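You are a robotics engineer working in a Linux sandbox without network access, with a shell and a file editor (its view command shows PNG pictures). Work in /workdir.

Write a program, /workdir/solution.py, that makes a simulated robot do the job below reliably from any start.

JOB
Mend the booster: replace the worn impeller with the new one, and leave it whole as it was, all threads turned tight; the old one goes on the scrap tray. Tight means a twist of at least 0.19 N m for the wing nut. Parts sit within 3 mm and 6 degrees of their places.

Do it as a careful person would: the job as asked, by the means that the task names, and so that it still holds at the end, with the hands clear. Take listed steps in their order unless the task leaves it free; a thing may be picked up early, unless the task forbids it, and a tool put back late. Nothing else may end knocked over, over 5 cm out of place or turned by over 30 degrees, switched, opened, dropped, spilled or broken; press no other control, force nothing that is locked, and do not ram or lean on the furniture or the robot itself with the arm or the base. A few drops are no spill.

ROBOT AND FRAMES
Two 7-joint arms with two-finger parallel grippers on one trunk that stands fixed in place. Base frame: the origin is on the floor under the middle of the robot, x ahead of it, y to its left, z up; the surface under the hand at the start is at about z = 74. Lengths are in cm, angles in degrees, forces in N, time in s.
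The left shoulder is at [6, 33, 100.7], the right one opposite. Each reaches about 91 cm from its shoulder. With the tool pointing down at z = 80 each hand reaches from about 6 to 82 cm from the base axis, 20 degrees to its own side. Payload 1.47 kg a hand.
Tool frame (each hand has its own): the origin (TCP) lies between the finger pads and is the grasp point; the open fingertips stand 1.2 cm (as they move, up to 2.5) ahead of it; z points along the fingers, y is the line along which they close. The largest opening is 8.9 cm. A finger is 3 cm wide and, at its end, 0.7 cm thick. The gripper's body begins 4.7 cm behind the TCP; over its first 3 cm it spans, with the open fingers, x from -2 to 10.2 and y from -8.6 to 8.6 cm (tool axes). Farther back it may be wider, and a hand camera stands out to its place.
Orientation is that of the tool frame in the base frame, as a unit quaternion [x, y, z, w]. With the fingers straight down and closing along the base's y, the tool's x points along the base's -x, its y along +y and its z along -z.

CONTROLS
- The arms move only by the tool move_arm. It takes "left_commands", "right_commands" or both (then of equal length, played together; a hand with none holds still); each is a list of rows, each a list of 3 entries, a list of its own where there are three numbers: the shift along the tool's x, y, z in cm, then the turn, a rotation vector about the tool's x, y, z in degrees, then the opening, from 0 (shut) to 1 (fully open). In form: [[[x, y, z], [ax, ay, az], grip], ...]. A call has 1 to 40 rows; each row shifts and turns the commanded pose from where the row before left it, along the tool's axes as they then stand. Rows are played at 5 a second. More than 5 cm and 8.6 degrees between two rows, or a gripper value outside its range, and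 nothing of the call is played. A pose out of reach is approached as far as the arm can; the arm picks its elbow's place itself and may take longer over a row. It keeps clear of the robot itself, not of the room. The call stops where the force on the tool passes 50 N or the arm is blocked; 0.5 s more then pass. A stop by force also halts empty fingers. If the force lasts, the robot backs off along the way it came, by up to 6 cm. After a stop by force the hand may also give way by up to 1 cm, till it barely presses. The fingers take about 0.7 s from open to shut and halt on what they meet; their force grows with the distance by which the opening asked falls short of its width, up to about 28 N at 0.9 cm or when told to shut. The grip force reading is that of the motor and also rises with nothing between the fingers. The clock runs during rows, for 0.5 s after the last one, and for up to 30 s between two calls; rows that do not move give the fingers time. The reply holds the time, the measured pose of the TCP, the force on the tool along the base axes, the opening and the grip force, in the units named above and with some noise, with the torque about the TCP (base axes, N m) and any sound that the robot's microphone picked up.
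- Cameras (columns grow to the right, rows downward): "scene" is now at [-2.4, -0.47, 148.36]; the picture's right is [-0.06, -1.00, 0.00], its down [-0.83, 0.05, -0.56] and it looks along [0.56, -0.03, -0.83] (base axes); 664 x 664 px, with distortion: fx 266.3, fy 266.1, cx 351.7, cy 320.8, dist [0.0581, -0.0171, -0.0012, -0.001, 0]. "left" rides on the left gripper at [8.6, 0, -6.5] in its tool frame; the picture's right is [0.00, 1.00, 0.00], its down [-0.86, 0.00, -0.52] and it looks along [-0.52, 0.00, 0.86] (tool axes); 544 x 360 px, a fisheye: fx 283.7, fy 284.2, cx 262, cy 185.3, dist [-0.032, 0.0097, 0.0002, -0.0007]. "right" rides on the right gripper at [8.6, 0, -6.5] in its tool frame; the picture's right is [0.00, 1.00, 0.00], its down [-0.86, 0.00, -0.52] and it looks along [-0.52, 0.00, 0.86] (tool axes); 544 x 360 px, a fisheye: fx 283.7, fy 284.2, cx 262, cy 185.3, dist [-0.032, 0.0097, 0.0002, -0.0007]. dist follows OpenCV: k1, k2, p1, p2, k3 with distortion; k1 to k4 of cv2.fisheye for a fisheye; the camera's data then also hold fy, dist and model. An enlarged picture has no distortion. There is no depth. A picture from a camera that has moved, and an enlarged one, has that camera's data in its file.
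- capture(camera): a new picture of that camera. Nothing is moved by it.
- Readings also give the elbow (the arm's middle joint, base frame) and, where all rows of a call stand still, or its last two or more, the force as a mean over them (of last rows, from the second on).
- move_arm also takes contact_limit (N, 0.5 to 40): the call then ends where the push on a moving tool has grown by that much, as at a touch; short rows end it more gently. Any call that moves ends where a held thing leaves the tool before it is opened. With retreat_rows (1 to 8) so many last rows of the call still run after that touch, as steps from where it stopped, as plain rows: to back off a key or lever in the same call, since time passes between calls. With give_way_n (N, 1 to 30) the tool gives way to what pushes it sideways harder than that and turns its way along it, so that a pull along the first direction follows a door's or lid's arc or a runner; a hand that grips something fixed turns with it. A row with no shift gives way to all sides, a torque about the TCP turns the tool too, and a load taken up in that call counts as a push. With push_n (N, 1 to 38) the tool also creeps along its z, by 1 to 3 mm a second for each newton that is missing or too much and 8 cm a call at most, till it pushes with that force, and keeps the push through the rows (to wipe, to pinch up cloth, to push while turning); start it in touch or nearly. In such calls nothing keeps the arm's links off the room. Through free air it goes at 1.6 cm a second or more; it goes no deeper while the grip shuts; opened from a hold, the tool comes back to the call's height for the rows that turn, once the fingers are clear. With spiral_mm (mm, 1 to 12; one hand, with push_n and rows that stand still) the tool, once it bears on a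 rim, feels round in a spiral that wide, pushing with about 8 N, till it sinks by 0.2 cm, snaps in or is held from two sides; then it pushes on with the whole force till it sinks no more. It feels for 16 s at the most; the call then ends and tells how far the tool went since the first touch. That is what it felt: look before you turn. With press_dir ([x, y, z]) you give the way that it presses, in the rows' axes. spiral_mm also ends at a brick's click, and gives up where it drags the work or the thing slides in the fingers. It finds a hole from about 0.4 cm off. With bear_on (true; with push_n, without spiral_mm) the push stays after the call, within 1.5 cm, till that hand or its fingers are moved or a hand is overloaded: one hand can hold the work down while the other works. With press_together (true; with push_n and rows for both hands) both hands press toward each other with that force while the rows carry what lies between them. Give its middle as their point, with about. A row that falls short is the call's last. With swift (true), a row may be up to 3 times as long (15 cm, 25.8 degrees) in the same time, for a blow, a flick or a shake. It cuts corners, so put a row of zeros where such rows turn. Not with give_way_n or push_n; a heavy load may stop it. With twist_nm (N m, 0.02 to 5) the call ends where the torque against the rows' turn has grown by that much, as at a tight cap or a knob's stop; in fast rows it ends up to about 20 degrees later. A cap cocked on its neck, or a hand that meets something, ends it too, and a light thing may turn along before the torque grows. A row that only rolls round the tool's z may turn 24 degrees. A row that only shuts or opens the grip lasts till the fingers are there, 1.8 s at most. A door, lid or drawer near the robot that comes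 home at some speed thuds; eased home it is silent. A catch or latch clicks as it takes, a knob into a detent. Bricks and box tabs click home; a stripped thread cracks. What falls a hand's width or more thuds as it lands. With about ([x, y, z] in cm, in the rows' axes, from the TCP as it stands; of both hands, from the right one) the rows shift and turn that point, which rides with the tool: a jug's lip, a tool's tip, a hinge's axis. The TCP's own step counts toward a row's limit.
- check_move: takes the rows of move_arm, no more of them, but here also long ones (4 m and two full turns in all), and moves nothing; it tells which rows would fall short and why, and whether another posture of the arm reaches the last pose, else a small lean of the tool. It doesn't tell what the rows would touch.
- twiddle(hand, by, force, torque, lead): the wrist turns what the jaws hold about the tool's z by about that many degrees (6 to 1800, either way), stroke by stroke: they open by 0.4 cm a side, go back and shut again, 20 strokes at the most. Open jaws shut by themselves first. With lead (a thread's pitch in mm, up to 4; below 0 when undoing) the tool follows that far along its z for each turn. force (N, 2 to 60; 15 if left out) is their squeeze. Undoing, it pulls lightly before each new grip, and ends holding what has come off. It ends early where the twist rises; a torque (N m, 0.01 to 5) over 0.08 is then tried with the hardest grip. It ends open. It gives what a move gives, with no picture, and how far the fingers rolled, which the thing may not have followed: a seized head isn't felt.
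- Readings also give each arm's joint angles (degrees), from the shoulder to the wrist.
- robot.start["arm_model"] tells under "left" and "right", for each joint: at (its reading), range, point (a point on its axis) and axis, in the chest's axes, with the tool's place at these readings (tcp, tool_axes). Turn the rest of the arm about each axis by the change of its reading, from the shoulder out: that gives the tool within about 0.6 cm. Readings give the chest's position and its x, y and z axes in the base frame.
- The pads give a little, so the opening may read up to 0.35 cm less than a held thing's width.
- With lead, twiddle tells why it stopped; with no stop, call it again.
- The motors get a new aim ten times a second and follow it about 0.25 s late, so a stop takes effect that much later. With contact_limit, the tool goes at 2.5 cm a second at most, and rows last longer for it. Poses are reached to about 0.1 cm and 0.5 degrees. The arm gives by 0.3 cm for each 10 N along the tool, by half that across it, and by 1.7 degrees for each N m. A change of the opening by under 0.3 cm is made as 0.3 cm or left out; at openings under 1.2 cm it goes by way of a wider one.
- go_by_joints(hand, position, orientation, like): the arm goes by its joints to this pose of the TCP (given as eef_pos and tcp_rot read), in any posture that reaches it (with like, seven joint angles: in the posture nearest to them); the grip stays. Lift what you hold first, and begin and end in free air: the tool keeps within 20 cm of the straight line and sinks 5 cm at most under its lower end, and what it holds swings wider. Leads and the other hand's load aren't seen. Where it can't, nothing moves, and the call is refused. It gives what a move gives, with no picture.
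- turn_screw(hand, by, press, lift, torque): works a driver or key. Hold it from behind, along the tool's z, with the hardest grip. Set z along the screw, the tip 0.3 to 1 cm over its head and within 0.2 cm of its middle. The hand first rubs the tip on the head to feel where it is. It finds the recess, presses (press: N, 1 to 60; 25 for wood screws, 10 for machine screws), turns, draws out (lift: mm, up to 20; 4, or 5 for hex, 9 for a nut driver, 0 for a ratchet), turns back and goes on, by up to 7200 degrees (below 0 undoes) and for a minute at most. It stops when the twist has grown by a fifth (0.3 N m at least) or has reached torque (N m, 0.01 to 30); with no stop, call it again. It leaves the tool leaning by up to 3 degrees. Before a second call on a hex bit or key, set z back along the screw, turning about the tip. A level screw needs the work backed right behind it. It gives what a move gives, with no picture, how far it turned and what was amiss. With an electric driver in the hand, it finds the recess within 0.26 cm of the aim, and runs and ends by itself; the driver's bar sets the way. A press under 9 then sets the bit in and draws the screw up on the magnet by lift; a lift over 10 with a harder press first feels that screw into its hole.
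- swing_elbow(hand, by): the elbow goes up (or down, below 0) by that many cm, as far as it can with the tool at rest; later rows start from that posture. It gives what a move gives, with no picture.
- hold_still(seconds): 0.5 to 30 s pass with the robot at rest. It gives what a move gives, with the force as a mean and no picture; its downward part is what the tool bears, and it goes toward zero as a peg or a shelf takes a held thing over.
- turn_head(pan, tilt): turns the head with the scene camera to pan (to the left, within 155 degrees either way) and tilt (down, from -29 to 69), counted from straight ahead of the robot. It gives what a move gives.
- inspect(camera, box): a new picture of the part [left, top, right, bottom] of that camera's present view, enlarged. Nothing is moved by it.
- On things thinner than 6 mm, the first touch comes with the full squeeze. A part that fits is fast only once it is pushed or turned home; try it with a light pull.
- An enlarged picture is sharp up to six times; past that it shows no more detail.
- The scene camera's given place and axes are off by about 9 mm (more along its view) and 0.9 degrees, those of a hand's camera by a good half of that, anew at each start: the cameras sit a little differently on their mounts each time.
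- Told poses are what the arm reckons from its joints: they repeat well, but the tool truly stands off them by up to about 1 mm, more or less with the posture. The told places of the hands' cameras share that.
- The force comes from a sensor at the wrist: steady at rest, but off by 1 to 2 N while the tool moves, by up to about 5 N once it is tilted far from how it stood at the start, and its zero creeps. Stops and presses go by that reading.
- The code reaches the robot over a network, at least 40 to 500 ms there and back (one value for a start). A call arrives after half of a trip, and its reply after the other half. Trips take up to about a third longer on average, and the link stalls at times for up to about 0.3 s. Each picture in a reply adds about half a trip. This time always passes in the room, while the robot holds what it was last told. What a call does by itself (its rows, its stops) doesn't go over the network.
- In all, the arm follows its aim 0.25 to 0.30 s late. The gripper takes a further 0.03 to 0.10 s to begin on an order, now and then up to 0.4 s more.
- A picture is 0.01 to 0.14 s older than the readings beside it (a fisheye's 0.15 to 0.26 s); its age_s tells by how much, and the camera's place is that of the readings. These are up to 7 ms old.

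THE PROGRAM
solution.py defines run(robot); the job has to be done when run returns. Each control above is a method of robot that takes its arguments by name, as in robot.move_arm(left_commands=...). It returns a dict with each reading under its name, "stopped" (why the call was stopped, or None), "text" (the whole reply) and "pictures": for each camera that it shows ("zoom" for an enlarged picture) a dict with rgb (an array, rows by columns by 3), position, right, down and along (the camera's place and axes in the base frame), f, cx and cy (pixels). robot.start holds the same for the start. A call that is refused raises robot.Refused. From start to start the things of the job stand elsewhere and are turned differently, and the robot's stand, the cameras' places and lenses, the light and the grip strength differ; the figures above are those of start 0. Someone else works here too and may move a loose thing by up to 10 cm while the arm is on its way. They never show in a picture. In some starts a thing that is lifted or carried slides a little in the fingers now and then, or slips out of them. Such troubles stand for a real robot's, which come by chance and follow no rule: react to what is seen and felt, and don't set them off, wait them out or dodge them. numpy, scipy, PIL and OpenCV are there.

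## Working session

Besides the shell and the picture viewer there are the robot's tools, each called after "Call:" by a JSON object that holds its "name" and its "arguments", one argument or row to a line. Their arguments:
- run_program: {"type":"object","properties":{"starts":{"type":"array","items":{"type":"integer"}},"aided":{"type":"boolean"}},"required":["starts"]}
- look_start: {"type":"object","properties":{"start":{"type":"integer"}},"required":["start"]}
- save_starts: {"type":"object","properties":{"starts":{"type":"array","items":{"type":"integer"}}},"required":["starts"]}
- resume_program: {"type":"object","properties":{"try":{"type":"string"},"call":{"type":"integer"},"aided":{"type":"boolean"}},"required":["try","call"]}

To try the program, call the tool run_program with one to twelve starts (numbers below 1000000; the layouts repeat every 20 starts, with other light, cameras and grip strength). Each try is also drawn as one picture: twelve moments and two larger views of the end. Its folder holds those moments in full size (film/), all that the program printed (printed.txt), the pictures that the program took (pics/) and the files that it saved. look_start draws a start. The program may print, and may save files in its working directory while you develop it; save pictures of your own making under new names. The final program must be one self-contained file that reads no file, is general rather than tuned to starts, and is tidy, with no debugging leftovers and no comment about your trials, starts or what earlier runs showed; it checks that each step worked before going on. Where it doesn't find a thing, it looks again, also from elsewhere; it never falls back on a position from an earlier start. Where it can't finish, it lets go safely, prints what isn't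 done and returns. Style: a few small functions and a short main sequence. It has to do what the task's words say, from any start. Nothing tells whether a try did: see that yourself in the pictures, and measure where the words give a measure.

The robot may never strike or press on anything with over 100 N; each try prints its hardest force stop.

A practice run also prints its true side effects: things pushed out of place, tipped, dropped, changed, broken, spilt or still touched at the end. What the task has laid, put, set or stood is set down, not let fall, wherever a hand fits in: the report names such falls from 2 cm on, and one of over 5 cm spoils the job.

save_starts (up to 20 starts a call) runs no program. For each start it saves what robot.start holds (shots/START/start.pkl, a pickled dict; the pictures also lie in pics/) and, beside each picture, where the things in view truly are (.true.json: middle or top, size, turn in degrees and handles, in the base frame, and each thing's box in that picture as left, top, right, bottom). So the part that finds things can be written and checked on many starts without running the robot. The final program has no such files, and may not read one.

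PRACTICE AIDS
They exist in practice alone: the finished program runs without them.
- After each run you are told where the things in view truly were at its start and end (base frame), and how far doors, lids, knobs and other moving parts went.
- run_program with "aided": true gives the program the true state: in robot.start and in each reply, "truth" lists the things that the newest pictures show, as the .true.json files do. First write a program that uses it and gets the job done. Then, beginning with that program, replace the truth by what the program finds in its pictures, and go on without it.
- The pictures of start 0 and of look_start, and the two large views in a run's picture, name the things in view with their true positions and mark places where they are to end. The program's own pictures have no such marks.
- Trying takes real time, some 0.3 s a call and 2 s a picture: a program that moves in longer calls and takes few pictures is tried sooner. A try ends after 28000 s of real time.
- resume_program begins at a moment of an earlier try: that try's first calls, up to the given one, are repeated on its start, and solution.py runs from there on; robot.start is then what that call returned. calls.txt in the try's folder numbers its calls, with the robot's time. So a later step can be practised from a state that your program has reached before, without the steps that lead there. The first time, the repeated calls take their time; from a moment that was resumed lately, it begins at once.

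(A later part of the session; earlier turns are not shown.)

View /workdir/check_64_67.png

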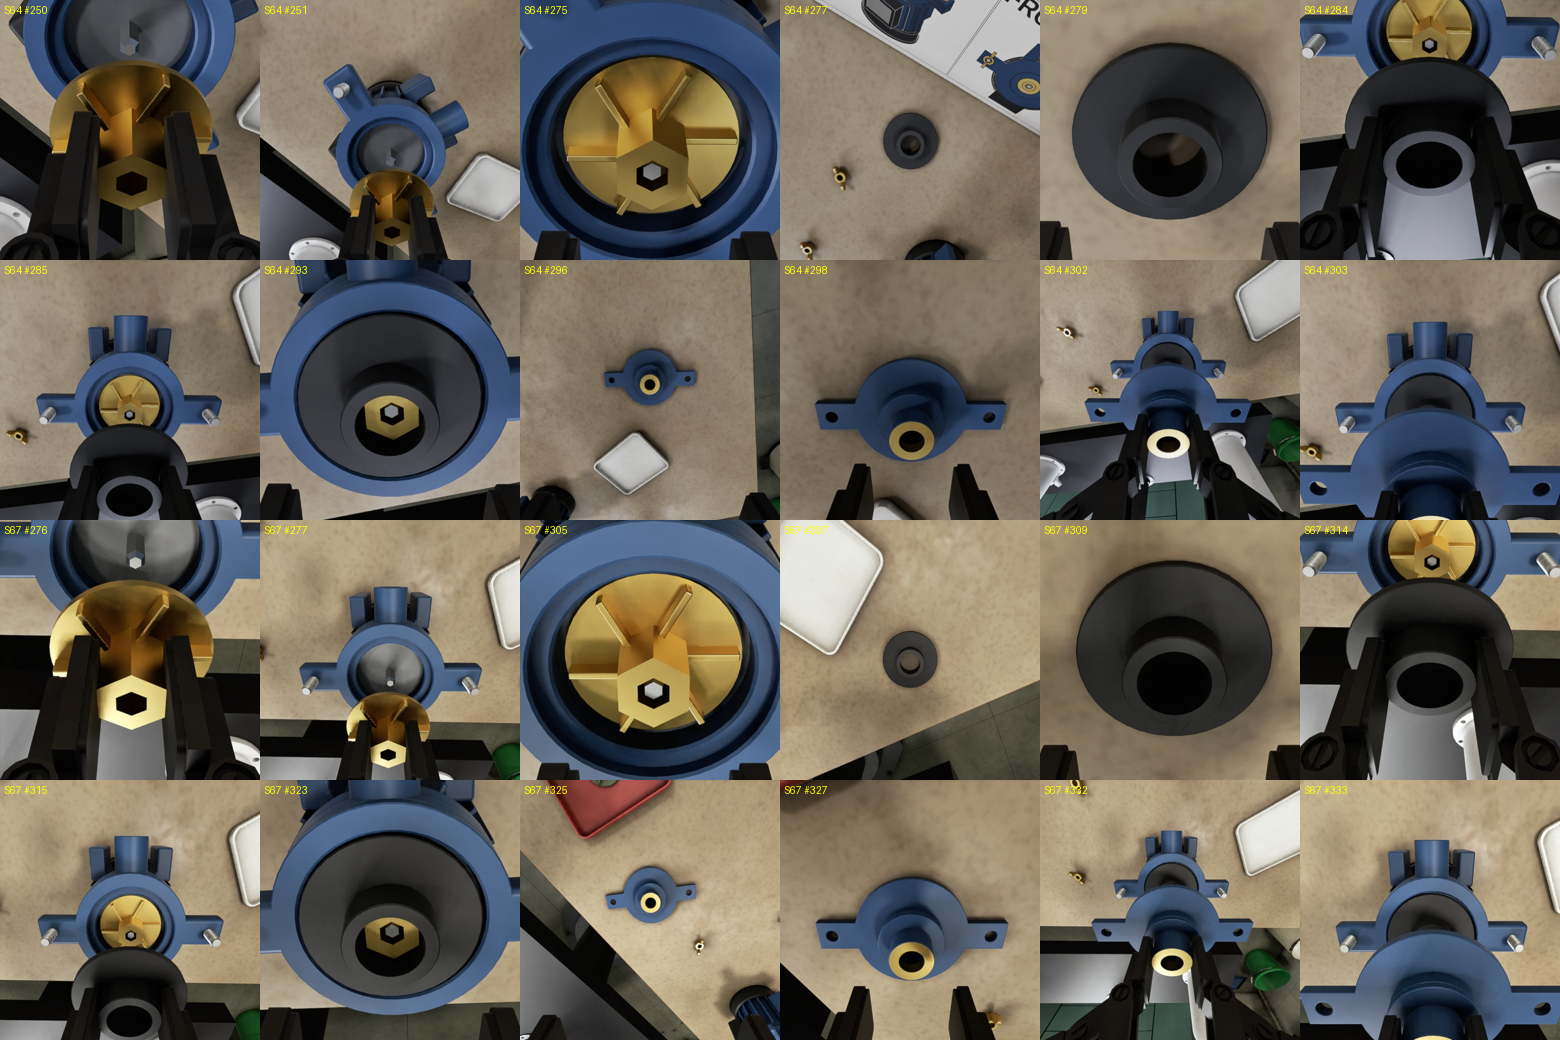

